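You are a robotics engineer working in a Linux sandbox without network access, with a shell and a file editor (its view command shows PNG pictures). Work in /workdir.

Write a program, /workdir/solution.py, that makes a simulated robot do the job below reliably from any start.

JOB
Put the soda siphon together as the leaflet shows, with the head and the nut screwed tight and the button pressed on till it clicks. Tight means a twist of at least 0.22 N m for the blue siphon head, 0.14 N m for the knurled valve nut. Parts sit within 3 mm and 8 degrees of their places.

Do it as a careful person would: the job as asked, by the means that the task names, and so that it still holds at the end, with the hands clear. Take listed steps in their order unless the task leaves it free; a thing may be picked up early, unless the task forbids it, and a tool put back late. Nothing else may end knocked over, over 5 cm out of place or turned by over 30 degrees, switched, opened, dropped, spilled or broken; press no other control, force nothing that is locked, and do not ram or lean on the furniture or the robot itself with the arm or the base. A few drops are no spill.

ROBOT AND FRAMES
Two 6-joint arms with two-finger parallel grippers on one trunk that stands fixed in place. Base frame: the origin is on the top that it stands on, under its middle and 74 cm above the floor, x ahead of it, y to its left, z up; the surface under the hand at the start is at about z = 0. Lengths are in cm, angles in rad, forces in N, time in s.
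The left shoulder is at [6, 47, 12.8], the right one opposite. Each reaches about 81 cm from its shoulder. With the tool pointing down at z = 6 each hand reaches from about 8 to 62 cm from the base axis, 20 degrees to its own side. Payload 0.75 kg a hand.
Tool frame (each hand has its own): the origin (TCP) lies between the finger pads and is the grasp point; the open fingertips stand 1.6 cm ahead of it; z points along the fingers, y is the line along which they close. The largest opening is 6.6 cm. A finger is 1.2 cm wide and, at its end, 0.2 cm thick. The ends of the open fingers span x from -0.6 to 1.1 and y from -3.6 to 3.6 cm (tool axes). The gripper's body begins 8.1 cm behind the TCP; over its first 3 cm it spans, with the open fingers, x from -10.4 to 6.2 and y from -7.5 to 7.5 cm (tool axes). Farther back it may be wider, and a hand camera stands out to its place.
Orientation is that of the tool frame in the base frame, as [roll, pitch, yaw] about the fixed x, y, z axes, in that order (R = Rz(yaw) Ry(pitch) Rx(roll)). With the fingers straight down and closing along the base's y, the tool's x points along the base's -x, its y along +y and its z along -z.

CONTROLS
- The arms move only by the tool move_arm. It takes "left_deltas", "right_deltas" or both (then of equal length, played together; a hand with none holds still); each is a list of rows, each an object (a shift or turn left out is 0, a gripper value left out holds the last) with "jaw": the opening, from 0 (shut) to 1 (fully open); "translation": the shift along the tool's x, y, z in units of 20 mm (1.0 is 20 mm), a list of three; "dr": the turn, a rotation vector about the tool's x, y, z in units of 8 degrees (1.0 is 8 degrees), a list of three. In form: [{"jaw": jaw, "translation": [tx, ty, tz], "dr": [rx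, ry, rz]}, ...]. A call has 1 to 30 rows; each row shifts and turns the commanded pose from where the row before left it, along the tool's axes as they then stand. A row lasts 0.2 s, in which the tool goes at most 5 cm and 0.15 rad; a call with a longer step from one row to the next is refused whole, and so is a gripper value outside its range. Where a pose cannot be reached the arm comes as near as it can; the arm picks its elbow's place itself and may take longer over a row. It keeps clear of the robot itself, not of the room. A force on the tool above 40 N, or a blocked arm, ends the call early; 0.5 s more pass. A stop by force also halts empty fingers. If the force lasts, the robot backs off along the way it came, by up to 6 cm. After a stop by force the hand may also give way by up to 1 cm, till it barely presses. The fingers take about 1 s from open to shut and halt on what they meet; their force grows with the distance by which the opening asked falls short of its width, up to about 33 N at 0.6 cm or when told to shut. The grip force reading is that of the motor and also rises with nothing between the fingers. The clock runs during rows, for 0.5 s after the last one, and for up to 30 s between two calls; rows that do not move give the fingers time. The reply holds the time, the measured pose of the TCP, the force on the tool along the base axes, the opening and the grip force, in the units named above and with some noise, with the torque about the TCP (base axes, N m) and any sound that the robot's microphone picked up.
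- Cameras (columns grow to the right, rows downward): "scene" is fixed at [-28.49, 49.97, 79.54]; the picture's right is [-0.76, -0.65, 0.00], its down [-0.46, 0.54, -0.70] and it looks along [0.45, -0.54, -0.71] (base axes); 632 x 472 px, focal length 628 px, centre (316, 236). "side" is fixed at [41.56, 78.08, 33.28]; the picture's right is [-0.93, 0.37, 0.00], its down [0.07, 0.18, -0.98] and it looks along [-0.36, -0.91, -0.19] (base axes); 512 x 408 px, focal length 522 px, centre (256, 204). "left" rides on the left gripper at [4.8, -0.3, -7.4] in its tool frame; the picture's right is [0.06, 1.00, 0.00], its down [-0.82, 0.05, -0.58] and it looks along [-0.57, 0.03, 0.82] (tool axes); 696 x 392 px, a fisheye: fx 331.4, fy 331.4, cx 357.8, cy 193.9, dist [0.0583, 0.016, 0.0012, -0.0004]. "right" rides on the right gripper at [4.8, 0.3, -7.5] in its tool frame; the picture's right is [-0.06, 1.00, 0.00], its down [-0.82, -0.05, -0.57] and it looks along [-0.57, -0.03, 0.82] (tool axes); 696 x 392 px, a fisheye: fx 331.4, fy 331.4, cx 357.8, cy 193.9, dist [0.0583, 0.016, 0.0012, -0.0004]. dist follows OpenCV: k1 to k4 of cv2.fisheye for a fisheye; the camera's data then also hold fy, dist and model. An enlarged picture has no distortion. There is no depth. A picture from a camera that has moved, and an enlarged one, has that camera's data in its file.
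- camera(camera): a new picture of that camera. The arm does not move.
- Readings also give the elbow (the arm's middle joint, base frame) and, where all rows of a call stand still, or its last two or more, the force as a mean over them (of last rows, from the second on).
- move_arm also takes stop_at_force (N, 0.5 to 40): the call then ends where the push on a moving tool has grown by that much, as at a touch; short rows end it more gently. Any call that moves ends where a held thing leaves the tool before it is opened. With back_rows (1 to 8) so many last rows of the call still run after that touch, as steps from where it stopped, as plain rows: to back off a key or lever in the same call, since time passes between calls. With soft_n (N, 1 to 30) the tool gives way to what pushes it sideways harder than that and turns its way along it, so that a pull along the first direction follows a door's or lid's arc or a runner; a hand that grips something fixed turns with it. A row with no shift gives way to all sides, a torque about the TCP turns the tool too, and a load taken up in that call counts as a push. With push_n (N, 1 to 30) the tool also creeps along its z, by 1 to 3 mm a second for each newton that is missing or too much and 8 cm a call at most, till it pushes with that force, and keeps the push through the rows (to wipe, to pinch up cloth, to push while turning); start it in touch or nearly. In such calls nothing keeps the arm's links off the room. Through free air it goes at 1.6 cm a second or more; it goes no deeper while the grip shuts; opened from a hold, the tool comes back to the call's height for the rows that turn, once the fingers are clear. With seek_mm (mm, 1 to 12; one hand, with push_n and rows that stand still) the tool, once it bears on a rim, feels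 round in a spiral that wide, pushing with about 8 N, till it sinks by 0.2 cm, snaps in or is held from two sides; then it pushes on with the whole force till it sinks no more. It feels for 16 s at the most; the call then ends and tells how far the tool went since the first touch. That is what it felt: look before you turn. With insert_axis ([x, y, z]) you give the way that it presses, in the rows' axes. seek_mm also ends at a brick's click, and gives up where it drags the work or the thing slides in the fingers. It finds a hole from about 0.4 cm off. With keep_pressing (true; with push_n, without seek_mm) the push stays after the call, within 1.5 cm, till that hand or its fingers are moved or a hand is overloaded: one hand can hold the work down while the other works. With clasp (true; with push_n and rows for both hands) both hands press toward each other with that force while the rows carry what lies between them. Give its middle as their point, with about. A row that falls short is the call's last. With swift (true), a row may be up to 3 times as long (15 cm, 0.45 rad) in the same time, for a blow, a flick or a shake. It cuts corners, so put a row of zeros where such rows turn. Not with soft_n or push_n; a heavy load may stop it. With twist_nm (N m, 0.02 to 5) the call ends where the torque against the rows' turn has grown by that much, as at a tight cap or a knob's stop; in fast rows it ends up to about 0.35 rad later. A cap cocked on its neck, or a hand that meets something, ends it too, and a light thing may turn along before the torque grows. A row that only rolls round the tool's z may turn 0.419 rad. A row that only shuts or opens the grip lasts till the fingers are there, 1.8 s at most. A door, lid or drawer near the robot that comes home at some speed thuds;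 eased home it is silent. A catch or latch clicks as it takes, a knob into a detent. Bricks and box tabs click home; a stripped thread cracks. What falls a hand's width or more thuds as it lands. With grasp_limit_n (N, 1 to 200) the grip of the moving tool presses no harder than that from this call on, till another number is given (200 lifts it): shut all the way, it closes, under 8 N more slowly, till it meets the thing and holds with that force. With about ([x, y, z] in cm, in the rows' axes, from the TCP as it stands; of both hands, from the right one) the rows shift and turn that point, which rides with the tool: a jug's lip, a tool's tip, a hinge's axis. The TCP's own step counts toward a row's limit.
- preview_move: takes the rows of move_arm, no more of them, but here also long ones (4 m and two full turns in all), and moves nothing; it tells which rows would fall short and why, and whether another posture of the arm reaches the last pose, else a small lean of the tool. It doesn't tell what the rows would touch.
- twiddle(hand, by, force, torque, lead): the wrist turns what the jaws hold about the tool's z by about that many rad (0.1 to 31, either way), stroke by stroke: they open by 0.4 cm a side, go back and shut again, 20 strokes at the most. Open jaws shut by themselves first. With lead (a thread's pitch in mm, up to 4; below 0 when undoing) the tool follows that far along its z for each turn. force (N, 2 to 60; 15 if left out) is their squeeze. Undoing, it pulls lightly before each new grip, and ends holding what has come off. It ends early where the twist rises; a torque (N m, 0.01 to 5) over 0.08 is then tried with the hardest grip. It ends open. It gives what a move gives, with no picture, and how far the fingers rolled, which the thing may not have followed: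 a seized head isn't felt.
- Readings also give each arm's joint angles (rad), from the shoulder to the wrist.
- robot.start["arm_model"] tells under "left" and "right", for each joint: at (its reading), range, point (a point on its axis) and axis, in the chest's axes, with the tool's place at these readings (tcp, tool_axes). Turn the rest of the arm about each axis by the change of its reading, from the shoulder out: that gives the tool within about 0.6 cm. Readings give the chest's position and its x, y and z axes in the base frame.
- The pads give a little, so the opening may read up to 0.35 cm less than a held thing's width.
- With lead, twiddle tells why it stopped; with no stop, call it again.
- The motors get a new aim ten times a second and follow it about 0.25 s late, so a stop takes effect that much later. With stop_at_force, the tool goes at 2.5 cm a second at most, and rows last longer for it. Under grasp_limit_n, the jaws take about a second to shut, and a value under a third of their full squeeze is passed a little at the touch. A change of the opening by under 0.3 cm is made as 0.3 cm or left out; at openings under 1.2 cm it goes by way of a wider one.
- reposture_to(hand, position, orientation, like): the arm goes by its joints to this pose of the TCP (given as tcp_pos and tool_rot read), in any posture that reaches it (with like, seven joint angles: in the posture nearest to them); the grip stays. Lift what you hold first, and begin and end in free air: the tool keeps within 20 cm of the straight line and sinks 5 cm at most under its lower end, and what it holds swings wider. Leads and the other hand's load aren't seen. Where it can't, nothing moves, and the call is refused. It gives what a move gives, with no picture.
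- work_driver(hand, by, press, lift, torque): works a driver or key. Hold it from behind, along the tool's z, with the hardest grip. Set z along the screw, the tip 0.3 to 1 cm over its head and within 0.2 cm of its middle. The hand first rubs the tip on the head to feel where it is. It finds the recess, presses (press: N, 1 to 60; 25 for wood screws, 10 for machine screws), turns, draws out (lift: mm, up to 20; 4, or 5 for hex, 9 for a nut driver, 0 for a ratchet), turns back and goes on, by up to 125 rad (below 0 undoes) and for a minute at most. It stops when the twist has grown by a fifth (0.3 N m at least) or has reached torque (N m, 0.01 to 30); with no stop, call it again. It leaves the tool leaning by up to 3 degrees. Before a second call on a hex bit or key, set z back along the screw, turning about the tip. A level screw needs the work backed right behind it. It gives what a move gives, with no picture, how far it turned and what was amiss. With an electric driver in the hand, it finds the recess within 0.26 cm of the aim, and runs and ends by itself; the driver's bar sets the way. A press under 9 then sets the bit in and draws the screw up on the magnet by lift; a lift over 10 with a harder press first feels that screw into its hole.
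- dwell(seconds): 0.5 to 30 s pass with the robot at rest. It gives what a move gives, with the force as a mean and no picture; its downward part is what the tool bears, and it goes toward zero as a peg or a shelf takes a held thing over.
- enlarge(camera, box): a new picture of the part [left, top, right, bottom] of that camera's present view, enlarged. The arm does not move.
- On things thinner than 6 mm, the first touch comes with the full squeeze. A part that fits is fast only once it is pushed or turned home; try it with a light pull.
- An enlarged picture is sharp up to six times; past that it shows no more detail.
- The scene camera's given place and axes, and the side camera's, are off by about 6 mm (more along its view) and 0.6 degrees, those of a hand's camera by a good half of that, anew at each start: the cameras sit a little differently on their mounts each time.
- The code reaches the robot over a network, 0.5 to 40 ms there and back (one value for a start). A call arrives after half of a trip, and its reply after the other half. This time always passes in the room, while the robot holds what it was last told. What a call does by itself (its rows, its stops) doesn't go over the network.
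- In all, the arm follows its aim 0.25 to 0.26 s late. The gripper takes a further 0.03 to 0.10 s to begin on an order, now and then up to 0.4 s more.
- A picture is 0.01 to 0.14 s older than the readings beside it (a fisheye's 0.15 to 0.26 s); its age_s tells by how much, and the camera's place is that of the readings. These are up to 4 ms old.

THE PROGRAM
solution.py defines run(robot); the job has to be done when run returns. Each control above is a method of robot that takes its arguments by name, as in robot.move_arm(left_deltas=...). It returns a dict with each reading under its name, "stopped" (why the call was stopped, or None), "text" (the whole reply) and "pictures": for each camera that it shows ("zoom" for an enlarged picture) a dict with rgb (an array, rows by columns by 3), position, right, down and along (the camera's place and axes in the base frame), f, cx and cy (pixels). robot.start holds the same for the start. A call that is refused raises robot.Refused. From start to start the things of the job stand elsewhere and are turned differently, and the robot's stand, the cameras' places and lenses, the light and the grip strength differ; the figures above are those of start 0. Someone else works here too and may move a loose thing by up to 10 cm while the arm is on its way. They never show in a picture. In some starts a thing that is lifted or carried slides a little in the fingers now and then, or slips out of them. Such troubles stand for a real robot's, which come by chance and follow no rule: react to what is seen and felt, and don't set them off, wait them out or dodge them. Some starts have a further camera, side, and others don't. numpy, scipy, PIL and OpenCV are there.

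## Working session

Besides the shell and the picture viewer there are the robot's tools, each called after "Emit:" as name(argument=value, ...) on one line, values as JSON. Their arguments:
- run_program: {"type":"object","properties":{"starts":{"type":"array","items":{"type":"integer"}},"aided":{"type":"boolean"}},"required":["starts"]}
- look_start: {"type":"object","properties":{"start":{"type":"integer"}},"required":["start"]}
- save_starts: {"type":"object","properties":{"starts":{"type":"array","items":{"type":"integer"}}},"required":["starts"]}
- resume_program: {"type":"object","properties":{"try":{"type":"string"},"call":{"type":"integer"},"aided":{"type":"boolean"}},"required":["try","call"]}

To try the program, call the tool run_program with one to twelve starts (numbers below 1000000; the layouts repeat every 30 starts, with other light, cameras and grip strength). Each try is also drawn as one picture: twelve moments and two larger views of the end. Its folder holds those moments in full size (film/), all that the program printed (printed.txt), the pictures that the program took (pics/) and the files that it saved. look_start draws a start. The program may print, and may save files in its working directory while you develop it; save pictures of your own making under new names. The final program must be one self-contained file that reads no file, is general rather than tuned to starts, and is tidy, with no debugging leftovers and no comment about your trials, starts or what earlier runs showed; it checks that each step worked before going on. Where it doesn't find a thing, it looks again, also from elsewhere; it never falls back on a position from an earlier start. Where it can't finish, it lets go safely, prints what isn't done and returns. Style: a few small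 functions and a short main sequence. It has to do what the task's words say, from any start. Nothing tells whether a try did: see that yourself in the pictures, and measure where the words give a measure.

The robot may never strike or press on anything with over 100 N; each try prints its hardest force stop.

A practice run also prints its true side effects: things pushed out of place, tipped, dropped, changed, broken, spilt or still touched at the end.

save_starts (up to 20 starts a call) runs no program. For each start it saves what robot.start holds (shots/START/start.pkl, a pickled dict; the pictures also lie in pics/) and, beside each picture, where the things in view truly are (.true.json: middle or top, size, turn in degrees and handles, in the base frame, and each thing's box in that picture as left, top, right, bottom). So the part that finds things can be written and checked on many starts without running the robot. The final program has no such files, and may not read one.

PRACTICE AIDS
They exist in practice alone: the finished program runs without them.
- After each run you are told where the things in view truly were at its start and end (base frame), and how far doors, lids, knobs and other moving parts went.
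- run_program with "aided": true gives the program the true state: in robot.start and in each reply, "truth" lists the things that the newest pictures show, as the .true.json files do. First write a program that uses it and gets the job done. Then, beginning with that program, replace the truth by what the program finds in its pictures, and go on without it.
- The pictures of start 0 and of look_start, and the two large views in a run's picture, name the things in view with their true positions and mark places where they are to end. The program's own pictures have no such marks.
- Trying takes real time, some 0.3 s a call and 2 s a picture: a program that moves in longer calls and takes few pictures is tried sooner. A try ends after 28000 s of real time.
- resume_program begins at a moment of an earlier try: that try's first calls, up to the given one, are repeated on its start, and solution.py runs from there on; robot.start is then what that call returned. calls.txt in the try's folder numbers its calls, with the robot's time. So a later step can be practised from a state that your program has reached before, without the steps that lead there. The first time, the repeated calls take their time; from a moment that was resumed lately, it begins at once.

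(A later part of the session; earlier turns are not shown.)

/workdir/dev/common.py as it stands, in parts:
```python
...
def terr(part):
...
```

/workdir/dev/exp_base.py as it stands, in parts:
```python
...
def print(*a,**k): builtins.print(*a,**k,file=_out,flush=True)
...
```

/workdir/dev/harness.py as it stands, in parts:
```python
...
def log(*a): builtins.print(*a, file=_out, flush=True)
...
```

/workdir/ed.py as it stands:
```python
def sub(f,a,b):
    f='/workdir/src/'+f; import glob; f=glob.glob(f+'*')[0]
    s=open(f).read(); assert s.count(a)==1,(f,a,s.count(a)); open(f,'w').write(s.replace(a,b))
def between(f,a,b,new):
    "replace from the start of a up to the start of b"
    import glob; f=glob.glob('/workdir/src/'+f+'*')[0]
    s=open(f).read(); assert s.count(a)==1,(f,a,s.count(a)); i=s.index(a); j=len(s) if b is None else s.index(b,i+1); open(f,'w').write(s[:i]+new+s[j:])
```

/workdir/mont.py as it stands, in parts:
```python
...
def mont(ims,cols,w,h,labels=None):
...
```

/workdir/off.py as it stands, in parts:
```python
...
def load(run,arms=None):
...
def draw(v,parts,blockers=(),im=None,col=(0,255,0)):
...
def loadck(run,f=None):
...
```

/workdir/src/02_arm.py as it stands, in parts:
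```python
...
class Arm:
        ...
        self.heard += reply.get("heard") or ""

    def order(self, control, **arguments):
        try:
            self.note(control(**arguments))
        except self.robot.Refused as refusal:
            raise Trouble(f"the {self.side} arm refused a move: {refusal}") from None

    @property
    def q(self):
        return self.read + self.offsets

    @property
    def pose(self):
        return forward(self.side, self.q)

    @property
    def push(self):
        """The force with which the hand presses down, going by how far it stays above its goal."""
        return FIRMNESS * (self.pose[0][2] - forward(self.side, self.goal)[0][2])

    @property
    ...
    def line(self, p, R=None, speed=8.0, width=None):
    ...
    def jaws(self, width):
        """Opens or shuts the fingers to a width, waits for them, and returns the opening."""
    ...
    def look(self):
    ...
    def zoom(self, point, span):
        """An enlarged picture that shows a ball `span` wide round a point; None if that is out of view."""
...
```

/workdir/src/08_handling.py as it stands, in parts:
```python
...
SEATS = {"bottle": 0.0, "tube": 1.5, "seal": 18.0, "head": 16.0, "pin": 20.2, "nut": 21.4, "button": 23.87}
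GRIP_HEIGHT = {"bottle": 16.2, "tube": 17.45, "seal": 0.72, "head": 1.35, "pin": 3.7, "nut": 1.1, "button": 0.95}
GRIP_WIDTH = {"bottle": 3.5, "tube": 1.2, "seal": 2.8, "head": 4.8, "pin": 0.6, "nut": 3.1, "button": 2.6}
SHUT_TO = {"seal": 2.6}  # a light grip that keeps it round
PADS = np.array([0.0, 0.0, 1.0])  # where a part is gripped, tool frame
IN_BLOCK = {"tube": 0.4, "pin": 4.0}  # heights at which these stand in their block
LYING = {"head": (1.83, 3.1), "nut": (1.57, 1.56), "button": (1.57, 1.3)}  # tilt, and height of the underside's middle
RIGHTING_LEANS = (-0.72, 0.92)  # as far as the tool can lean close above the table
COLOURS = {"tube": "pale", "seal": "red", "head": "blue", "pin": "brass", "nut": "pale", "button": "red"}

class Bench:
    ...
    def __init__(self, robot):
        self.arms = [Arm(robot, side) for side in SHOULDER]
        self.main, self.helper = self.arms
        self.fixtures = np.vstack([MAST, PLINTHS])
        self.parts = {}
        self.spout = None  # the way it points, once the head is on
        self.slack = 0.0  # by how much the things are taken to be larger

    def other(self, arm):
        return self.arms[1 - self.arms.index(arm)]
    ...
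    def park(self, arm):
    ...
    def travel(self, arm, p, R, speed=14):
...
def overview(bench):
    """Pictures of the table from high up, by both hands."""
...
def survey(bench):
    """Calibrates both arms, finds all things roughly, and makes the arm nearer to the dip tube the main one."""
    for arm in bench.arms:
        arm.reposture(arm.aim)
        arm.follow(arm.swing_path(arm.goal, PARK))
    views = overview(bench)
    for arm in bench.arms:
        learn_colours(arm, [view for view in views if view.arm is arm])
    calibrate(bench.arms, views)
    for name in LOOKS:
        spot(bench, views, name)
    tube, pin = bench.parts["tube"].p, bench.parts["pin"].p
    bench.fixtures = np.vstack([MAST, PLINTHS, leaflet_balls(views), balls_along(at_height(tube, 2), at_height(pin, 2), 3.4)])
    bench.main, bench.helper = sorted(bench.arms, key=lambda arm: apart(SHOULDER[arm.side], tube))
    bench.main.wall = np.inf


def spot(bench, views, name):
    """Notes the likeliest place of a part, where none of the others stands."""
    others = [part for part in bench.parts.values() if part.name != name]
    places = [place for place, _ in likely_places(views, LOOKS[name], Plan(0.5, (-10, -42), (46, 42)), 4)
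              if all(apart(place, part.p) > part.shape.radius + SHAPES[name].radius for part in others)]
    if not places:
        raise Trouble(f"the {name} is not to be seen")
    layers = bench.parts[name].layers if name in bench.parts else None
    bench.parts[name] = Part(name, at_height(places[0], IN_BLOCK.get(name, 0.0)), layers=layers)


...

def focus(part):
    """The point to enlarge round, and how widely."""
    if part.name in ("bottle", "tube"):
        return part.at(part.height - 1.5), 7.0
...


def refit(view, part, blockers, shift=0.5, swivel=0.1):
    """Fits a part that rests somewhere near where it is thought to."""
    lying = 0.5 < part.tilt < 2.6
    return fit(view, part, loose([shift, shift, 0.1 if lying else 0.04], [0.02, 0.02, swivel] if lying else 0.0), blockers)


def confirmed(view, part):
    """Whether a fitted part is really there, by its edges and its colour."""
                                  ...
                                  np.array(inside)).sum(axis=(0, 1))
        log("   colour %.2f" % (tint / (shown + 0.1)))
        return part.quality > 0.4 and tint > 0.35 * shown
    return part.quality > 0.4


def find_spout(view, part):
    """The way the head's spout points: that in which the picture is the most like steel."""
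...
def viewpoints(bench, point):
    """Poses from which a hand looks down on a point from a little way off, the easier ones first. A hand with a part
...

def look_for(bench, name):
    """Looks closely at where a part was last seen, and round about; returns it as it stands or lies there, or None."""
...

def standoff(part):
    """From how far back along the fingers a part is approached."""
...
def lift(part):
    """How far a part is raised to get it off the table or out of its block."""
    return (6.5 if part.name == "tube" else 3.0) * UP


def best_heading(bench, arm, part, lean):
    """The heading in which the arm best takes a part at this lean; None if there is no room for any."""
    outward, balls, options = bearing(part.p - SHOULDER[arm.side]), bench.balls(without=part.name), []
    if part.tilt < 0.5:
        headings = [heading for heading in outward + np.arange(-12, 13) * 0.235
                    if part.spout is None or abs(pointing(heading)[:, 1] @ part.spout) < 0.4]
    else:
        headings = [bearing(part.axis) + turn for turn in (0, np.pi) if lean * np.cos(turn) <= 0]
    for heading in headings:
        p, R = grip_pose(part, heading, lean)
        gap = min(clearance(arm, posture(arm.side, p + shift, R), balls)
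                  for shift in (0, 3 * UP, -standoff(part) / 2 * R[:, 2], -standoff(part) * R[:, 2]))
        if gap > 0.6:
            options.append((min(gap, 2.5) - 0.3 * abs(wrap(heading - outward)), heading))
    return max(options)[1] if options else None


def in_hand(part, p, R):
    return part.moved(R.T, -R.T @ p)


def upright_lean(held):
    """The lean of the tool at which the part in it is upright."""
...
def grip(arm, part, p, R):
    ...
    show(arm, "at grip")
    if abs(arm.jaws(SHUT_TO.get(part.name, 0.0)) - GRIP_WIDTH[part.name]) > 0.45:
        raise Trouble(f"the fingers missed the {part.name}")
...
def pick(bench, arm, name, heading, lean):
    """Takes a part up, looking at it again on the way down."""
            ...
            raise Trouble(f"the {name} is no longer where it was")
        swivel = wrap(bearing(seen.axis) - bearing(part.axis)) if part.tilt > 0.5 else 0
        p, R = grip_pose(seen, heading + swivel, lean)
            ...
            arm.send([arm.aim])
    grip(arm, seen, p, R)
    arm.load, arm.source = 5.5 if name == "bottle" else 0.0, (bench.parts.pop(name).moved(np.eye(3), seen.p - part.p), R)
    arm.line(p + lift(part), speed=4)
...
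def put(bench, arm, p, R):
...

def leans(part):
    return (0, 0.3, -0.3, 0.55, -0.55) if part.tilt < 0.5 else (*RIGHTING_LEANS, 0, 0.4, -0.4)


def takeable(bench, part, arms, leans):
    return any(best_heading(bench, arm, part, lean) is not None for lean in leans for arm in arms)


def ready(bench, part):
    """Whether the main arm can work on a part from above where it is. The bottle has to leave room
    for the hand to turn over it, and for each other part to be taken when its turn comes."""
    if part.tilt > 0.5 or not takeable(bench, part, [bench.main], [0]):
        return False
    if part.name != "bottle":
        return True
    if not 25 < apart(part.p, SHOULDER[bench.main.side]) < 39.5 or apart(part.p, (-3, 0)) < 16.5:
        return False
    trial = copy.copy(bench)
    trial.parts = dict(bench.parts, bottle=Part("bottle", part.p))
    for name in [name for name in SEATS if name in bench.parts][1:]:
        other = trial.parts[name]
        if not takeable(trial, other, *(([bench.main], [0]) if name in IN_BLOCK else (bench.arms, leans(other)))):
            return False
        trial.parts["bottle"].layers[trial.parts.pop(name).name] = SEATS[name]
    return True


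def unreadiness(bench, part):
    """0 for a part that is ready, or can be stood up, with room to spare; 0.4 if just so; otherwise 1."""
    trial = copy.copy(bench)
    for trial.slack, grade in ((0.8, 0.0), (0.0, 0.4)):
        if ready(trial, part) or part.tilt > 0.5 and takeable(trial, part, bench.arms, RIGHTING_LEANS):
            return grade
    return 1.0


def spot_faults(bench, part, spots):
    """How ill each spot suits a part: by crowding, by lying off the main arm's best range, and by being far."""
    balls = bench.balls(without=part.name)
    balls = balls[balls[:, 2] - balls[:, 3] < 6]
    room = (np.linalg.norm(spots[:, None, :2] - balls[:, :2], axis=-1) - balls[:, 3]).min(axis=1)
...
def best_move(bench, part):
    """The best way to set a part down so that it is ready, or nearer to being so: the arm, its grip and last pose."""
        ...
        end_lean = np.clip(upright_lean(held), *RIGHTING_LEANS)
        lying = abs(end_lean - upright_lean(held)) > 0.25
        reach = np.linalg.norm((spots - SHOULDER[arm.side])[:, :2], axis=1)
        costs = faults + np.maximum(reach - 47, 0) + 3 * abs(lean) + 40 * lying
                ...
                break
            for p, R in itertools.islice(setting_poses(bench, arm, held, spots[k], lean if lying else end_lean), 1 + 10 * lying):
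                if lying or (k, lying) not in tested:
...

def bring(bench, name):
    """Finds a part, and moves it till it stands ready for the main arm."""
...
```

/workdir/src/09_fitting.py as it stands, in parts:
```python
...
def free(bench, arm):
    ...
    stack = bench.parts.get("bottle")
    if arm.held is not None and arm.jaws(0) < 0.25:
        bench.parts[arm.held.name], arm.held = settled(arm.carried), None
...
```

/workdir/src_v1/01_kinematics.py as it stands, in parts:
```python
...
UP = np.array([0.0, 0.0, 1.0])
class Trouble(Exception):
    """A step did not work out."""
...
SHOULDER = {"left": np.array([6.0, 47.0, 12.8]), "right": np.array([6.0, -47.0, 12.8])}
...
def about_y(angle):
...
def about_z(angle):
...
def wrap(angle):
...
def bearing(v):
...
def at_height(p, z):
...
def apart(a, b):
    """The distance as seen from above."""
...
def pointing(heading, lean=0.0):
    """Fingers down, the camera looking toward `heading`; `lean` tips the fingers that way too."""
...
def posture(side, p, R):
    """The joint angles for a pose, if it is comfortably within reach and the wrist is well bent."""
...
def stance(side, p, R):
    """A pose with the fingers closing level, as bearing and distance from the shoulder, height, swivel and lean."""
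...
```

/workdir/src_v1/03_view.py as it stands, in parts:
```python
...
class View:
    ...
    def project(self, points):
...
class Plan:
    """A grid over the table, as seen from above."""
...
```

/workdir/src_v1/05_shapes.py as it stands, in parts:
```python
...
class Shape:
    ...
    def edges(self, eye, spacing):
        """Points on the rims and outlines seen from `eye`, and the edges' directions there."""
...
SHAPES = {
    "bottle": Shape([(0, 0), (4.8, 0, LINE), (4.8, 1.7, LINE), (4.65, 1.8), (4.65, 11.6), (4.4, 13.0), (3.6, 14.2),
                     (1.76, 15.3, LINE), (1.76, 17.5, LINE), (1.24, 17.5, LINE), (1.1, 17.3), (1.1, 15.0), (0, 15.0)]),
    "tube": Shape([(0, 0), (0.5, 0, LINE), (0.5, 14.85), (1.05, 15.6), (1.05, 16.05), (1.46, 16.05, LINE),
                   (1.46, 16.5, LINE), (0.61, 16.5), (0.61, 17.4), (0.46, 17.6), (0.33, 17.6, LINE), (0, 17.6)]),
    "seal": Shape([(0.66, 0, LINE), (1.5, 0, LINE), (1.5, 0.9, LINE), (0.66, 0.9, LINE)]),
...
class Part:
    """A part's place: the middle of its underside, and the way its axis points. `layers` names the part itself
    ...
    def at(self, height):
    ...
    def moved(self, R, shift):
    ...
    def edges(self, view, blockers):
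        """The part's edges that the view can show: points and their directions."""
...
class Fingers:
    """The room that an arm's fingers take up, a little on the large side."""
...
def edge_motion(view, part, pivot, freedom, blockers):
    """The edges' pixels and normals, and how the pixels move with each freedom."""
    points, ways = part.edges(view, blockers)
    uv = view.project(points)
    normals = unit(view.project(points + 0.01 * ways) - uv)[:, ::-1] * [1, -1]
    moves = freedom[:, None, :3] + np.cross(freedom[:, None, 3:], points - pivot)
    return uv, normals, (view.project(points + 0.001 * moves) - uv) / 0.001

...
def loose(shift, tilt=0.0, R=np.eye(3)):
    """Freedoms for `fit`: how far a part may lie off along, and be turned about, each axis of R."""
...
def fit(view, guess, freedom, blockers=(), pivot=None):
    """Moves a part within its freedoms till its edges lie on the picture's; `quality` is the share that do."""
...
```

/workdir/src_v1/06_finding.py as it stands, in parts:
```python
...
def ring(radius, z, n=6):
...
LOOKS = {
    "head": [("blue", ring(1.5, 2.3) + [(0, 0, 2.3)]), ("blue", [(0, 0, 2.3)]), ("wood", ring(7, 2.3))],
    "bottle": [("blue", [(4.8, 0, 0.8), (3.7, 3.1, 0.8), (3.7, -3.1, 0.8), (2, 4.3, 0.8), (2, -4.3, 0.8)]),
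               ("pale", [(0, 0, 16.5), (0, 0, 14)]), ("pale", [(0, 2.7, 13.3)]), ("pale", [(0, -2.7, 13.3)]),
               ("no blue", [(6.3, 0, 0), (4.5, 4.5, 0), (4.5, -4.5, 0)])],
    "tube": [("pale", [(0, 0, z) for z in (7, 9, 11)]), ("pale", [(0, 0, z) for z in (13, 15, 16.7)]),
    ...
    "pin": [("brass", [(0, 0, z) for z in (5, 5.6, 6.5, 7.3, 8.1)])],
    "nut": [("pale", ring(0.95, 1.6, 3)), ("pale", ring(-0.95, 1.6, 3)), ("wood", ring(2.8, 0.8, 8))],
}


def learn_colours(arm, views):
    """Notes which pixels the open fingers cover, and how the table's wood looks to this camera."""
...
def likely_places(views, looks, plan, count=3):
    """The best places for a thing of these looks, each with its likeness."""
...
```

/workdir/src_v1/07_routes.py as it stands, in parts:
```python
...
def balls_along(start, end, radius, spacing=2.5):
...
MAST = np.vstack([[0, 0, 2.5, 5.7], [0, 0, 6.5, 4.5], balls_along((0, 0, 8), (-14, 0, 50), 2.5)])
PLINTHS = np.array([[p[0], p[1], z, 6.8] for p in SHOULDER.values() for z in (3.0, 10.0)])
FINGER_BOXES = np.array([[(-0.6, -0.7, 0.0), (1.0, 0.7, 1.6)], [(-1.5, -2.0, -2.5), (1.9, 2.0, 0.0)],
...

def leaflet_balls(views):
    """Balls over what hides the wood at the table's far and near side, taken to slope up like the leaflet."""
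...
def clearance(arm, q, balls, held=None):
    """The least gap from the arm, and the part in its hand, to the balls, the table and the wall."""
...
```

```bash
cd /workdir; cat > t15.py <<'E'
from off import *
arms,views,truth=loadck('runs/025_start69')
T=np.array(truth['tube']['centre']);Pn=np.array(truth['pin']['centre'])
mid=(T+Pn)/2;ims=[]
for v in views[:40]:
    if not v.fisheye: continue
    u=v.project(at_height(mid,3))
    if 90<u[0]<600 and 70<u[1]<320 and np.linalg.norm(v.c-mid)<45:
        im=draw(v,[]); im=cv2.resize(im,None,fx=3,fy=3,interpolation=cv2.INTER_CUBIC)
        C=np.array([[mid[0]+a*2,mid[1]+b*5.2,z] for z in (0,5) for a,b in((-1,-1),(-1,1),(1,1),(1,-1))])
        uv=(v.project(C)+.5)*3
        for i,j in[(0,1),(1,2),(2,3),(3,0),(4,5),(5,6),(6,7),(7,4),(0,4),(1,5),(2,6),(3,7)]: cv2.line(im,tuple(uv[i].astype(int)),tuple(uv[j].astype(int)),(0,255,0),1)
        x,y=(u*3).astype(int); ims.append(im[max(y-200,0):y+200,max(x-250,0):x+250])
print(len(ims)); cv2.imwrite('v/a.png',mont(ims[:3],3,500,400))
E
python3 t15.py; python3 - <<'E'
import json,glob,numpy as np
for n in range(30):
    d={}
    for f in glob.glob(f'/workdir/shots/{n}/pics/*.true.json'):
        for t in json.load(open(f))['things']: d[t['name'].split()[-1]]=t
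    print(n,' '.join(f"{k[:4]}({d[k]['centre'][0]:.0f},{d[k]['centre'][1]:.0f})" if k in d else k[:4]+'-' for k in 'bottle tube pin seal head nut button leaflet'.split()), d['head']['tilt'] if 'head' in d else '')
E
```

```text
6
0 bott(12,6) tube(21,32) pin(21,26) seal(7,22) head(19,-5) nut(5,-13) butt(19,-26) leaf(42,9) 105
1 bott(9,29) tube(21,32) pin(21,26) seal(30,11) head(5,15) nut(18,-7) butt(12,-7) leaf- 105
2 bott(14,-2) tube(4,-27) pin(4,-21) seal(3,-8) head(20,10) nut(19,21) butt(27,21) leaf- 105
3 bott(29,-1) tube(21,22) pin(21,16) seal(15,-2) head(1,-16) nut(24,-38) butt(17,-32) leaf- 105
4 bott(25,14) tube(16,22) pin(16,16) seal(4,10) head(8,-28) nut(-2,-32) butt(19,-16) leaf(44,6) 105
5 bott(19,29) tube(9,-22) pin(9,-16) seal(22,-15) head(16,-2) nut(12,6) butt(33,26) leaf- 105
6 bott(28,14) tube(21,32) pin(21,26) seal(15,4) head(5,-31) nut(16,-1) butt(15,-18) leaf(50,1) 105
7 bott(15,8) tube(21,32) pin(21,26) seal(38,24) head(26,-15) nut(3,-13) butt(21,-31) leaf(45,-2) 105
8 bott(28,10) tube(21,32) pin(21,26) seal(35,26) head(18,-19) nut(32,-2) butt(10,3) leaf(48,2) 105
9 bott(9,10) tube(21,32) pin(21,26) seal(22,19) head(28,10) nut(19,6) butt(16,-4) leaf- 105
10 bott(10,-12) tube(21,22) pin(21,16) seal(11,18) head(16,-30) nut(24,0) butt(28,-14) leaf- 105
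11 bott(22,-6) tube(21,32) pin(21,26) seal(15,31) head(1,-24) nut(18,8) butt(30,-17) leaf(45,3) 105
12 bott(7,15) tube(21,32) pin(21,26) seal(2,27) head(25,14) nut(15,-15) butt(18,-8) leaf- 105
13 bott(30,-16) tube(14,-27) pin(14,-21) seal(19,-14) head(15,10) nut(4,22) butt(25,25) leaf- 105
14 bott(28,6) tube(21,22) pin(21,16) seal(13,31) head(18,-15) nut(18,-25) butt(-0,-18) leaf(49,-13) 105
15 bott(29,21) tube(21,32) pin(21,26) seal(10,12) head(2,-10) nut(16,10) butt(22,4) leaf- 105
16 bott(18,4) tube(16,27) pin(16,21) seal(7,8) head(8,-18) nut(10,-31) butt(2,-29) leaf(38,13) 105
17 bott(13,5) tube(21,22) pin(21,16) seal(1,26) head(32,-6) nut(6,-7) butt(19,-20) leaf(49,-18) 105
18 bott(15,-34) tube(4,-27) pin(4,-21) seal(10,6) head(22,23) nut(24,-8) butt(12,27) leaf- 105
19 bott(19,4) tube(16,27) pin(16,21) seal(8,4) head(19,-14) nut(-2,-32) butt(4,-7) leaf(42,2) 105
20 bott(16,12) tube(16,32) pin(16,26) seal(0,25) head(16,-8) nut(27,8) butt(9,-20) leaf(43,5) 105
21 bott(1,27) tube(16,32) pin(16,26) seal(25,2) head(15,-14) nut(23,9) butt(7,-7) leaf(45,17) 105
22 bott(3,28) tube(4,-27) pin(4,-21) seal(26,1) head(12,11) nut(18,38) butt(21,19) leaf- 105
23 bott(21,-16) tube(21,32) pin(21,26) seal(32,20) head(2,-32) nut(22,3) butt(11,-6) leaf- 105
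24 bott(13,15) tube(21,32) pin(21,26) seal(24,15) head(11,-17) nut(19,-6) butt(24,2) leaf(47,14) 105
25 bott(29,32) tube(21,32) pin(21,26) seal(6,31) head(22,7) nut(8,8) butt(11,-2) leaf- 105
26 bott(7,25) tube(21,22) pin(21,16) seal(23,4) head(9,-33) nut(12,8) butt(8,-13) leaf(45,-16) 105
27 bott(32,-34) tube(21,22) pin(21,16) seal(4,22) head(20,-7) nut(8,-9) butt(20,-21) leaf- 105
28 bott(1,-15) tube(21,32) pin(21,26) seal(10,13) head(27,4) nut(12,-8) butt(18,-7) leaf(48,5) 105
29 bott(10,-12) tube(16,22) pin(16,16) seal(12,-2) head(16,-30) nut(-5,-24) butt(24,-13) leaf(40,-3) 105
```

View /workdir/v/a.png

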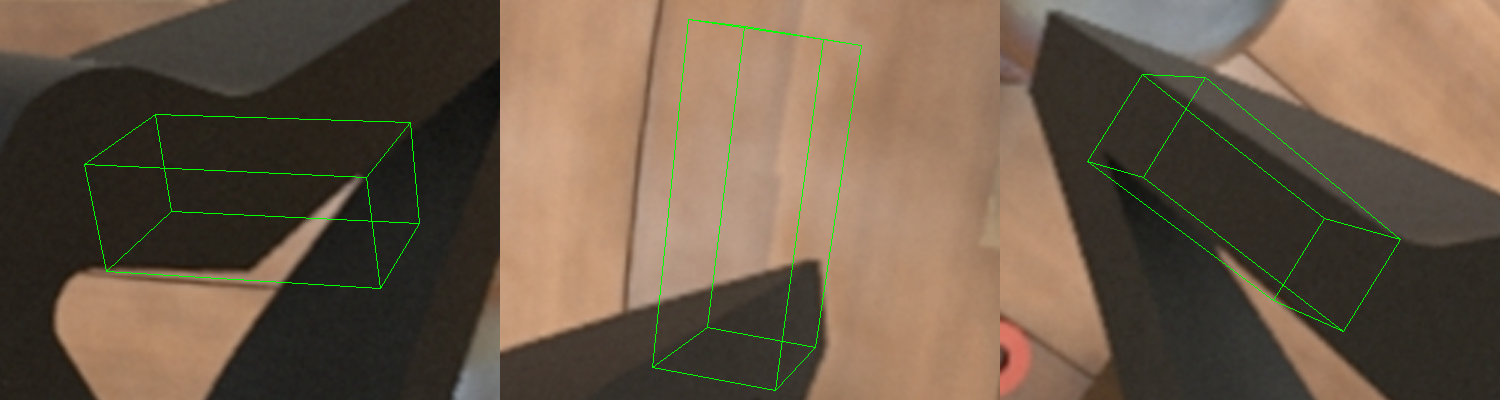

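```bash
cd /workdir; sed -i "s/^T=np.array(truth/truth=views[15].truth\nT=np.array(truth/" t15.py; python3 t15.py
```

```text
6
```

View /workdir/v/a.png

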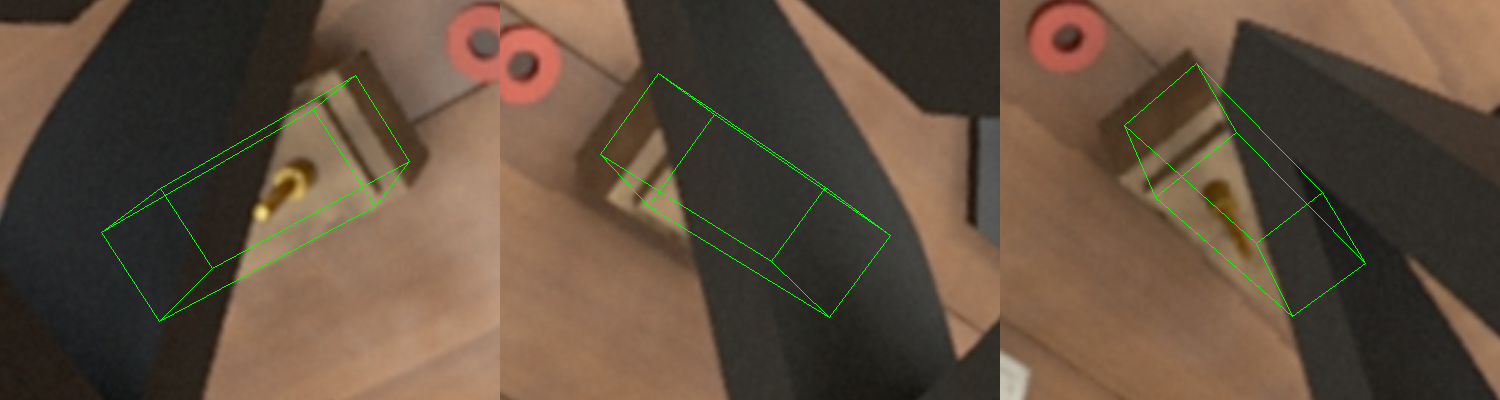

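```bash
cd /workdir; sed -i "s/a\*2,mid\[1\]+b\*5.2/a*2.9,mid[1]+b*5.9/; s/ims\[:3\],3,500,400/ims[:6],3,400,320/" t15.py; python3 t15.py
```

```text
6
```

View /workdir/v/a.png

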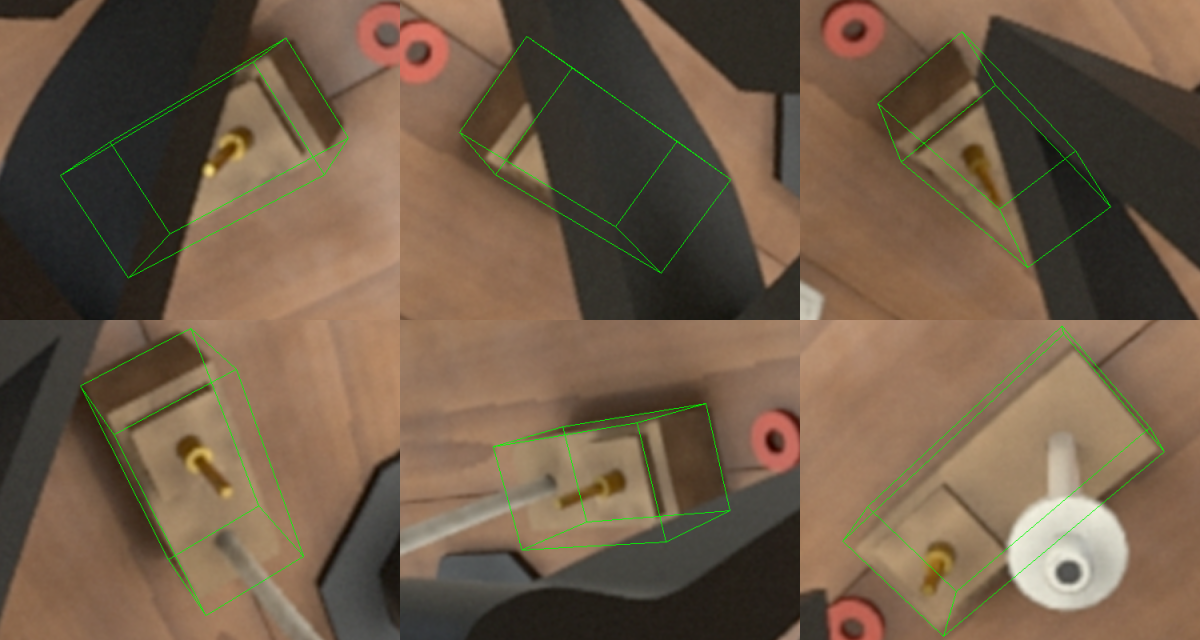

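```bash
cd /workdir; for r in 64 65 68; do echo == $r; grep -E "^held|^stack|bears|above" runs/025_start$r/out.txt | grep -A4 -E "^held (head|nut)" | sed -e 's/lag \[[^]]*\]//; s/ F \[.*//' | cut -c1-210 | grep -v "^--" | head -24; done
```

```text
== 64
held head 240 [-0.02 -0.04  2.31] [-0.    0.01 -1.  ] was [-0.12 -0.    2.31] [-0.  0. -1.] 0.69 terr [-0.19 -1.57 -0.08] tilt 0
stack 241 [25.88 25.69  0.04] [-0.14 -0.01  0.04] 0.65 terr [-0.22  0.19 -0.01] tilt 0 [('seal', 18.0, 17.9, 0)] -82.0
[246] above p [25.89 25.58 22.09] e [ 0.04 -0.08  0.18] er [-0.23 -0.12  0.19] 
bears at 16.88 [16.9, 23.5] 0 [ 0.   1.7 11.4]
stack 268 [25.7  25.51  0.  ] [-0.02 -0.06  0.  ] 0.63 terr [-0.2   0.11 -0.05] tilt 0 [('head', np.float64(16.63), 16.6, 0)] -84.0
held nut 407 [0.07 0.04 1.93] [ 0.02  0.01 -1.  ] was [-0.   -0.    1.96] [ 0.  0. -1.] 0.63 terr [-0.26  0.22 -0.16] tilt 0
stack 408 [25.1  25.83  0.05] [-0.11  0.    0.05] 0.58 terr [-0.2   0.13  0.  ] tilt 0 [('pin', np.float64(20.12), 20.2, 0)] -115.0
[409] above p [25.05 25.93 27.35] e [-0.05 -0.02 -0.  ] er [-0.01  0.2   0.09] 
bears at 22.44 [22.5, 24.4] 2 [ 0.   0.  14.6]
bears at 21.60 [21.9, 23.6] 0 [ 0.   0.  13.9]
== 65
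held head 239 [0.18 0.02 2.48] [-0.02 -0.   -1.  ] was [0.09 0.01 2.5 ] [-0.   -0.01 -1.  ] 0.62 terr [-1.32 -1.13  0.06] tilt 1
stack 240 [ 27.57 -25.47  -0.03] [-0.1  -0.25 -0.03] 0.52 terr [-0.03 -0.17 -0.08] tilt 0 [('seal', 18.0, 18.0, 0)] -133.0
[245] above p [ 27.45 -25.55  22.2 ] e [ 0.01 -0.05  0.02] er [0.21 0.07 0.  ] 
bears at 17.58 [17.5, 24.2] 0 [ 1.3  1.  12. ]
bears at 17.54 [17.5, 24.1] 0 [ 1.3  0.5 12. ]
held head 261 [0.17 0.02 2.5 ] [-0.04 -0.   -1.  ] was [0.18 0.02 2.48] [-0.02 -0.   -1.  ] 0.64 terr [-1.3  -1.18  0.03] tilt 1
stack 262 [ 27.56 -25.44  -0.01] [-0.01  0.04 -0.01] 0.57 terr [-0.04 -0.14 -0.06] tilt 0 [('seal', 18.0, 18.0, 0)] -134.0
[264] above p [ 27.34 -25.32  22.24] e [-0.02  0.04  0.03] er [ 0.18  0.21 -0.1 ] 
bears at 17.54 [17.5, 24.1] 0 [ 1.2  1.1 12. ]
bears at 17.52 [17.5, 24.1] 0 [ 1.4  0.7 12. ]
held head 280 [0.08 0.03 2.48] [-0.04 -0.01 -1.  ] was [0.17 0.02 2.5 ] [-0.04 -0.   -1.  ] 0.65 terr [-1.38 -1.15  0.06] tilt 1
stack 281 [ 27.49 -25.49  -0.07] [-0.07 -0.05 -0.07] 0.58 terr [-0.11 -0.19 -0.12] tilt 0 [('seal', 18.0, 18.0, 0)] -134.0
[286] above p [ 27.79 -25.57  22.38] e [ 0.17 -0.03  0.18] er [ 0.03 -0.26 -0.01] 
bears at 16.93 [16.9, 23.5] 0 [ 1.5  1.1 11.4]
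stack 309 [ 27.45 -25.97   0.01] [-0.1   0.06  0.01] 0.6 terr [ 0.05 -0.07 -0.04] tilt 0 [('head', np.float64(16.64), 16.6, 0)] -140.0
held nut 450 [ 0.23 -0.02  2.53] [-0.01 -0.   -1.  ] was [ 0.38 -0.    2.36] [-0.01  0.   -1.  ] 0.59 terr [ 0.06 -0.2  -0.04] tilt 0
stack 451 [ 27.23 -26.86   0.01] [-0.18 -0.25  0.01] 0.56 terr [ 0.03 -0.16 -0.04] tilt 0 [('pin', np.float64(20.19), 20.2, 0)] -168.0
[456] above p [ 27.05 -26.92  28.09] e [0.01 0.03 0.07] er [-0.03 -0.03 -0.01] 
bears at 21.79 [21.9, 23.6] 0 [ 0.   0.  13.9]
stack 482 [ 27.17 -27.19   0.02] [-0.09  0.04  0.02] 0.58 terr [ 0.07 -0.09 -0.03] tilt 0 [('nut', np.float64(21.74), 21.7, 0)] -172.0
== 68
held head 343 [0.2  0.12 2.37] [-0.01  0.01 -1.  ] was [-0.02 -0.01  2.47] [-0.    0.01 -1.  ] 0.69 terr [-1.09 -0.87 -0.13] tilt 0
stack 344 [ 7.68 17.99 -0.03] [-0.18  0.2  -0.03] 0.65 terr [ 0.18  0.49 -0.08] tilt 0 [('seal', 18.0, 17.9, 0)] 42.0
[349] above p [ 7.84 18.18 21.97] e [-0.01  0.09  0.06] er [ 0.14 -0.1  -0.01] 
bears at 16.79 [16.9, 23.5] 0 [ 1.2  1.3 11.4]
stack 371 [ 7.62 18.05 -0.09] [-0.08  0.05 -0.09] 0.6 terr [ 0.22  0.45 -0.14] tilt 0 [('head', np.float64(16.64), 16.6, 0)] 41.0
held nut 482 [-0.02  0.18  2.07] [ 0.01 -0.   -1.  ] was [-0.06 -0.    2.04] [-0.  0. -1.] 0.61 terr [ 0.12  0.56 -0.25] tilt 0
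stack 483 [ 6.57 18.51  0.06] [-0.14  0.14  0.06] 0.51 terr [0.17 0.51 0.01] tilt 0 [('pin', np.float64(19.99), 20.2, 0)] -3.0
[488] above p [ 6.73 18.43 27.38] e [-0.01 -0.    0.02] er [-0.29  0.13 -0.08] 
bears at 22.39 [22.6, 24.4] 1 [ 0.  -0.1 14.7]
bears at 22.34 [22.6, 24.3] 0 [-0.1  0.1 14.7]
```

```bash
cd /workdir; rm -rf src_v2; cp -r src src_v2; cat > e1.py <<'E'
from ed import *
# ---- shapes
sub('05','''    @property
    def lowest(self):''','''    @property
    def lying(self):
        return 0.5 < self.tilt < 2.6

    @property
    def lowest(self):''')
sub('05','''    points, ways = part.edges(view, blockers)
    uv = view.project(points)
''','''    points, ways = part.edges(view, blockers)
    distinct = np.sort(np.unique(view.project(points) // 5, axis=0, return_index=True)[1])
    points, ways = points[distinct], ways[distinct]
    uv = view.project(points)
''')
# ---- finding
sub('06','''("wood", ring(2.8, 0.8, 8))],
}
''','''("wood", ring(2.8, 0.8, 8))],
}
FALLEN_LOOKS = dict(LOOKS, tube=[("pale", ring(0.6, 1.4) + [(0, 0, 1.4)]), ("no pale", ring(3.2, 1.0, 10))],
                    pin=[("brass", ring(0.3, 0.6) + [(0, 0, 0.6)])])
''')
# ---- routes
sub('07','''PLINTHS = np.array([[p[0], p[1], z, 6.8] for p in SHOULDER.values() for z in (3.0, 10.0)])''',
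'''PLINTHS = np.array([[x, p[1], z, radius] for p in SHOULDER.values()
                    for x, z, radius in ((p[0], 3, 9.5), (p[0], 10, 9.5), (-4, 2, 8), (-11, 2, 8))])''')
sub('07','''def leaflet_balls(views):''','''def block_balls(tube, pin):
    """Balls that fill the block in which the dip tube and the pin stand."""
    R = about_z(bearing(tube - pin))
    return np.array([[*(at_height((tube + pin) / 2, z) + R @ [x, y, 0]), 1.3]
                     for x in np.linspace(-4.8, 4.8, 7) for y in (-1.8, 0, 1.8) for z in (1.0, 3.3)])


def leaflet_balls(views):''')
# ---- handling
sub('08','"seal": 2.8, "head": 4.8','"seal": 2.7, "head": 4.8')
sub('08','''SHUT_TO = {"seal": 2.6}  # a light grip that keeps it round
''','')
between('08','LYING = {','RIGHTING_LEANS','''LYING = {"tube": (1.51, 0.5), "seal": (1.57, 1.5), "head": (1.83, 3.1), "pin": (1.57, 0.56), "nut": (1.57, 1.56),
         "button": (1.57, 1.3)}  # tilt, and height of the underside's middle
''')
sub('08','''        self.slack = 0.0  # by how much the things are taken to be larger
''','''        self.slack = 0.0  # by how much the things are taken to be larger
        self.misses = []  # the last grips that came to nothing: arm, place, tool's axes
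''')
sub('08','''    for name in LOOKS:
        spot(bench, views, name)
    tube, pin = bench.parts["tube"].p, bench.parts["pin"].p
    bench.fixtures = np.vstack([MAST, PLINTHS, leaflet_balls(views), balls_along(at_height(tube, 2), at_height(pin, 2), 3.4)])
''','''    for name, looks in LOOKS.items():
        places = open_places(bench, views, name, looks, TABLE)
        if not places:
            raise Trouble(f"the {name} is not to be seen")
        bench.parts[name] = Part(name, at_height(places[0], IN_BLOCK.get(name, 0.0)))
    tube, pin = bench.parts["tube"].p, bench.parts["pin"].p
    bench.fixtures = np.vstack([MAST, PLINTHS, leaflet_balls(views), block_balls(tube, pin)])
''')
between('08','def spot(bench','def focus(part)','''def open_places(bench, views, name, looks, plan):
    """The likeliest places of a part where nothing else stands, the best first."""
    others = [(part.middle, part.shape.radius + SHAPES[name].radius) for part in bench.parts.values() if part.name != name]
    return [place for place, likeness in likely_places(views, looks, plan, 6)
            if likeness > 0.01 and all(apart(place, middle) > 0.8 * room for middle, room in others)
            and np.all(np.linalg.norm(bench.fixtures[:, :3] - place - UP, axis=1) > 0.8 * bench.fixtures[:, 3])]


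def resting_poses(part, place):
    """The ways in which a part may stand or lie at a place; the first is the usual one."""
    name = part.name
    in_block = name in IN_BLOCK and place[2] > 3
    if in_block or name not in IN_BLOCK:
        yield Part(name, at_height(place, IN_BLOCK.get(name, 0.0)), layers=part.layers)
    if name in ("nut", "button"):
        yield Part(name, at_height(place, part.height), -UP)
    if name in LYING and not in_block:
        tilt, z = LYING[name]
        for heading in np.arange(12) * np.pi / 6:
            axis = about_z(heading) @ about_y(tilt) @ UP
            yield Part(name, at_height(place - (0.92 if name == "tube" else 0.42) * part.height * axis, z), axis)


''')
between('08','def refit(','def confirmed','''def refit(view, part, blockers, shift=0.5, swivel=0.1):
    """Fits a part that rests somewhere near where it is thought to."""
    freedom = loose([shift, shift, 0.1], [0.03, 0.03, swivel]) if part.lying else loose([shift, shift, 0.04])
    return fit(view, part, freedom, blockers, focus(part)[0])


''')
between('08','def look_for(','def standoff','''def look_for(bench, name, point):
    """Looks closely at a point and round about it; returns the part as it stands or lies there, or None."""
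    known = bench.parts[name]
    for arm, p, R in viewpoints(bench, point)[:9:4]:
        bench.travel(arm, p, R)
        wide = arm.look()
        others = [Fingers(arm)] + [part for part in bench.parts.values() if part is not known]
        near = Plan(0.4, point[:2] - 14, point[:2] + 14)
        for place in [point] + open_places(bench, [wide], name, FALLEN_LOOKS[name], near)[:2]:
            guesses = list(resting_poses(known, place))
            view = arm.zoom(*focus(guesses[0]))
            fits = [] if view is None else [refit(view, guess, others, 0.7, 0.2) for guess in guesses]
            log("find", name, P.n, place, [(round(f.quality, 2), round(f.tilt, 1)) for f in sorted(fits, key=lambda f: -f.quality)[:3]])
            fits = [part for part in fits if confirmed(view, part)]
            if fits:
                part = max(fits, key=lambda part: part.quality + 0.05 * (part.tilt < 0.5))
                log("found", name, part.p, part.axis, round(part.quality, 2), terr(part))
                if "head" in part.layers:
                    bench.spout = find_spout(wide, part)
                    part.spout = bench.spout if name == "head" else None
                return part
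    return None


def search_points(bench, name):
    """Where to look for a part: at its last place, and then wherever new pictures of the whole table suggest."""
    yield focus(bench.parts[name])[0]
    if all(arm.held is None for arm in bench.arms):
        for arm in bench.arms:
            bench.park(arm)
        for place in open_places(bench, overview(bench), name, FALLEN_LOOKS[name], TABLE)[:2]:
            yield focus(next(resting_poses(bench.parts[name], place)))[0]


def find(bench, name):
    """Notes where a part is now, and returns it."""
    for point in search_points(bench, name):
        part = look_for(bench, name, point)
        if part is not None:
            bench.parts[name] = part
            return part
    raise Trouble(f"the {name} is not to be found")


def grip_pose(part, heading, lean):
    R, point = pointing(heading, lean), part.at(GRIP_HEIGHT[part.name])
    dip = 0.6 * (np.cos(lean) + abs(np.sin(lean)))  # of the fingertips below that point
    z = max(point[2] + (dip - 0.6) * (part.tilt < 0.5), dip + 0.12)
    return at_height(point, z) - R @ PADS, R


''')
sub('08','''        log("   colour %.2f" % (tint / (shown + 0.1)))
''','')
sub('08','''(6.5 if part.name == "tube" else 3.0) * UP''','''(6.5 if part.name == "tube" else 3.0) * UP''')
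between('08','def best_heading(','def in_hand','''def best_heading(bench, arm, part, lean):
    """The heading in which the arm best takes a part at this lean; None if there is no room for any."""
    outward, balls, options = bearing(part.p - SHOULDER[arm.side]), bench.balls(without=part.name), []
    if part.lying:
        headings = [bearing(part.axis) + turn for turn in (0, np.pi) if lean * np.cos(turn) <= 0]
    else:
        headings = [heading for heading in outward + np.arange(-18, 19) * np.pi / 20
                    if part.spout is None or abs(pointing(heading)[:, 1] @ part.spout) < 0.4]
    for heading in headings:
        p, R = grip_pose(part, heading, lean)
        gap = np.inf
        for shift in (0, 3 * UP, -standoff(part) / 2 * R[:, 2], -standoff(part) * R[:, 2]):
            if gap > 0.35:
                gap = min(gap, clearance(arm, posture(arm.side, p + shift, R), balls))
        missed = any(tried is arm and apart(place, p) < 1 and np.abs(axes - R).max() < 0.25 for tried, place, axes in bench.misses)
        if gap > 0.35 and not missed:
            options.append((min(gap, 2.5) - 0.3 * abs(wrap(heading - outward)), heading))
    return max(options)[1] if options else None


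''')
sub('08','arm.jaws(SHUT_TO.get(part.name, 0.0))','arm.jaws(0)')
sub('08','''bearing(part.axis)) if part.tilt > 0.5 else 0''','''bearing(part.axis)) if part.lying else 0''')
sub('08','''    grip(arm, seen, p, R)
    arm.load,''','''    bench.misses = bench.misses[-1:] + [(arm, p, R)]
    grip(arm, seen, p, R)
    bench.misses = []
    arm.load,''')
between('08','def leans(part)','def spot_faults','''def leans(part):
    """The leans at which a part may be taken to be moved."""
    if part.tilt < 0.5:
        return 0, 0.3, -0.3, 0.55, -0.55
    return (*RIGHTING_LEANS, 0, 0.4, -0.4) if part.lying else RIGHTING_LEANS


def fitting_leans(part):
    """The leans at which a part may be taken to be fitted. The parts from the block can't be stood up on the table."""
    if part.tilt < 0.5:
        return (0,)
    return RIGHTING_LEANS[1:] if part.name in IN_BLOCK else ()


def takeable(bench, part, arms, leans):
    return any(best_heading(bench, arm, part, lean) is not None for lean in leans for arm in arms)


def within_reach(bench, bottle):
    """Whether the main hand can work and turn over the bottle."""
    return 25 < apart(bottle.p, SHOULDER[bench.main.side]) < 39.5 and apart(bottle.p, (-3, 0)) > 16.5


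def ready(bench, part):
    """Whether the main arm can take a part to fit it. The bottle has to be within reach instead,
    and to leave room for each other part to be taken when its turn comes."""
    if part.name != "bottle":
        return takeable(bench, part, [bench.main], fitting_leans(part))
    if not within_reach(bench, part):
        return False
    trial = copy.copy(bench)
    trial.parts = dict(bench.parts, bottle=Part("bottle", part.p, layers=part.layers))
    for name in [name for name in SEATS if name in bench.parts][1:]:
        other = trial.parts[name]
        ways = ([bench.main], [0]) if name in IN_BLOCK and not other.lying else (bench.arms, leans(other))
        if not takeable(trial, other, *ways):
            without = copy.copy(trial)
            without.parts = {key: value for key, value in trial.parts.items() if key != "bottle"}
            if takeable(without, other, *ways):
                return False
        trial.parts["bottle"].layers[trial.parts.pop(name).name] = SEATS[name]
    return True


def unreadiness(bench, part):
    """0 for a part that is ready, or can be stood up, with room to spare; 0.4 if just so; otherwise 1."""
    trial = copy.copy(bench)
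    for trial.slack, grade in ((1.0, 0.0), (0.25, 0.4)):
        if ready(trial, part) or part.lying and part.name not in IN_BLOCK and takeable(trial, part, bench.arms, RIGHTING_LEANS):
            return grade
    return 1.0


''')
sub('08','''        lying = abs(end_lean - upright_lean(held)) > 0.25
''','''        lying = abs(end_lean - upright_lean(held)) > 0.25 or part.name in IN_BLOCK
''')
sub('08','''spots[k], lean if lying else end_lean), 1 + 10 * lying):''','''spots[k], lean if lying and part.lying else end_lean), 1 + 10 * lying):''')
between('08','def bring(bench',None,'''def shift(bench, part):
    """Moves a part to a better place; where no hand gets at it, moves its nearest neighbour away instead."""
    if not takeable(bench, part, bench.arms, leans(part)) or part.name in IN_BLOCK and not part.lying:
        movable = [other for other in bench.parts.values() if other is not part and len(other.layers) < 4
                   and other.name not in IN_BLOCK and takeable(bench, other, bench.arms, leans(other))]
        if not movable:
            raise Trouble(f"no hand gets at the {part.name}")
        part = find(bench, min(movable, key=lambda other: apart(other.middle, part.middle) - other.height / 2).name)
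    arm, hold, pose = best_move(bench, part)
    log("move", part.name, arm.side, hold, pose[0], stance(arm.side, *pose))
    pick(bench, arm, part.name, *hold)
    put(bench, arm, *pose)


def bring(bench, name):
    """Finds a part, and moves it till it stands ready for the main arm."""
    for attempt in range(5):
        part = find(bench, name)
        if name != "bottle":
            done = ready(bench, part)
        else:
            done = within_reach(bench, part) if attempt else unreadiness(bench, part) == 0
        if done:
            return part
        shift(bench, part)
    raise Trouble(f"the {name} can't be brought to the main arm")


def fetch(bench, name):
    part = bring(bench, name)
    lean = fitting_leans(part)[0]
    pick(bench, bench.main, name, best_heading(bench, bench.main, part, lean), lean)

''')
sub('08','''COLOURS = {''','''TABLE = Plan(0.5, (-10, -42), (46, 42))
COLOURS = {''')
E
python3 e1.py && echo ok
```

```text
ok
```

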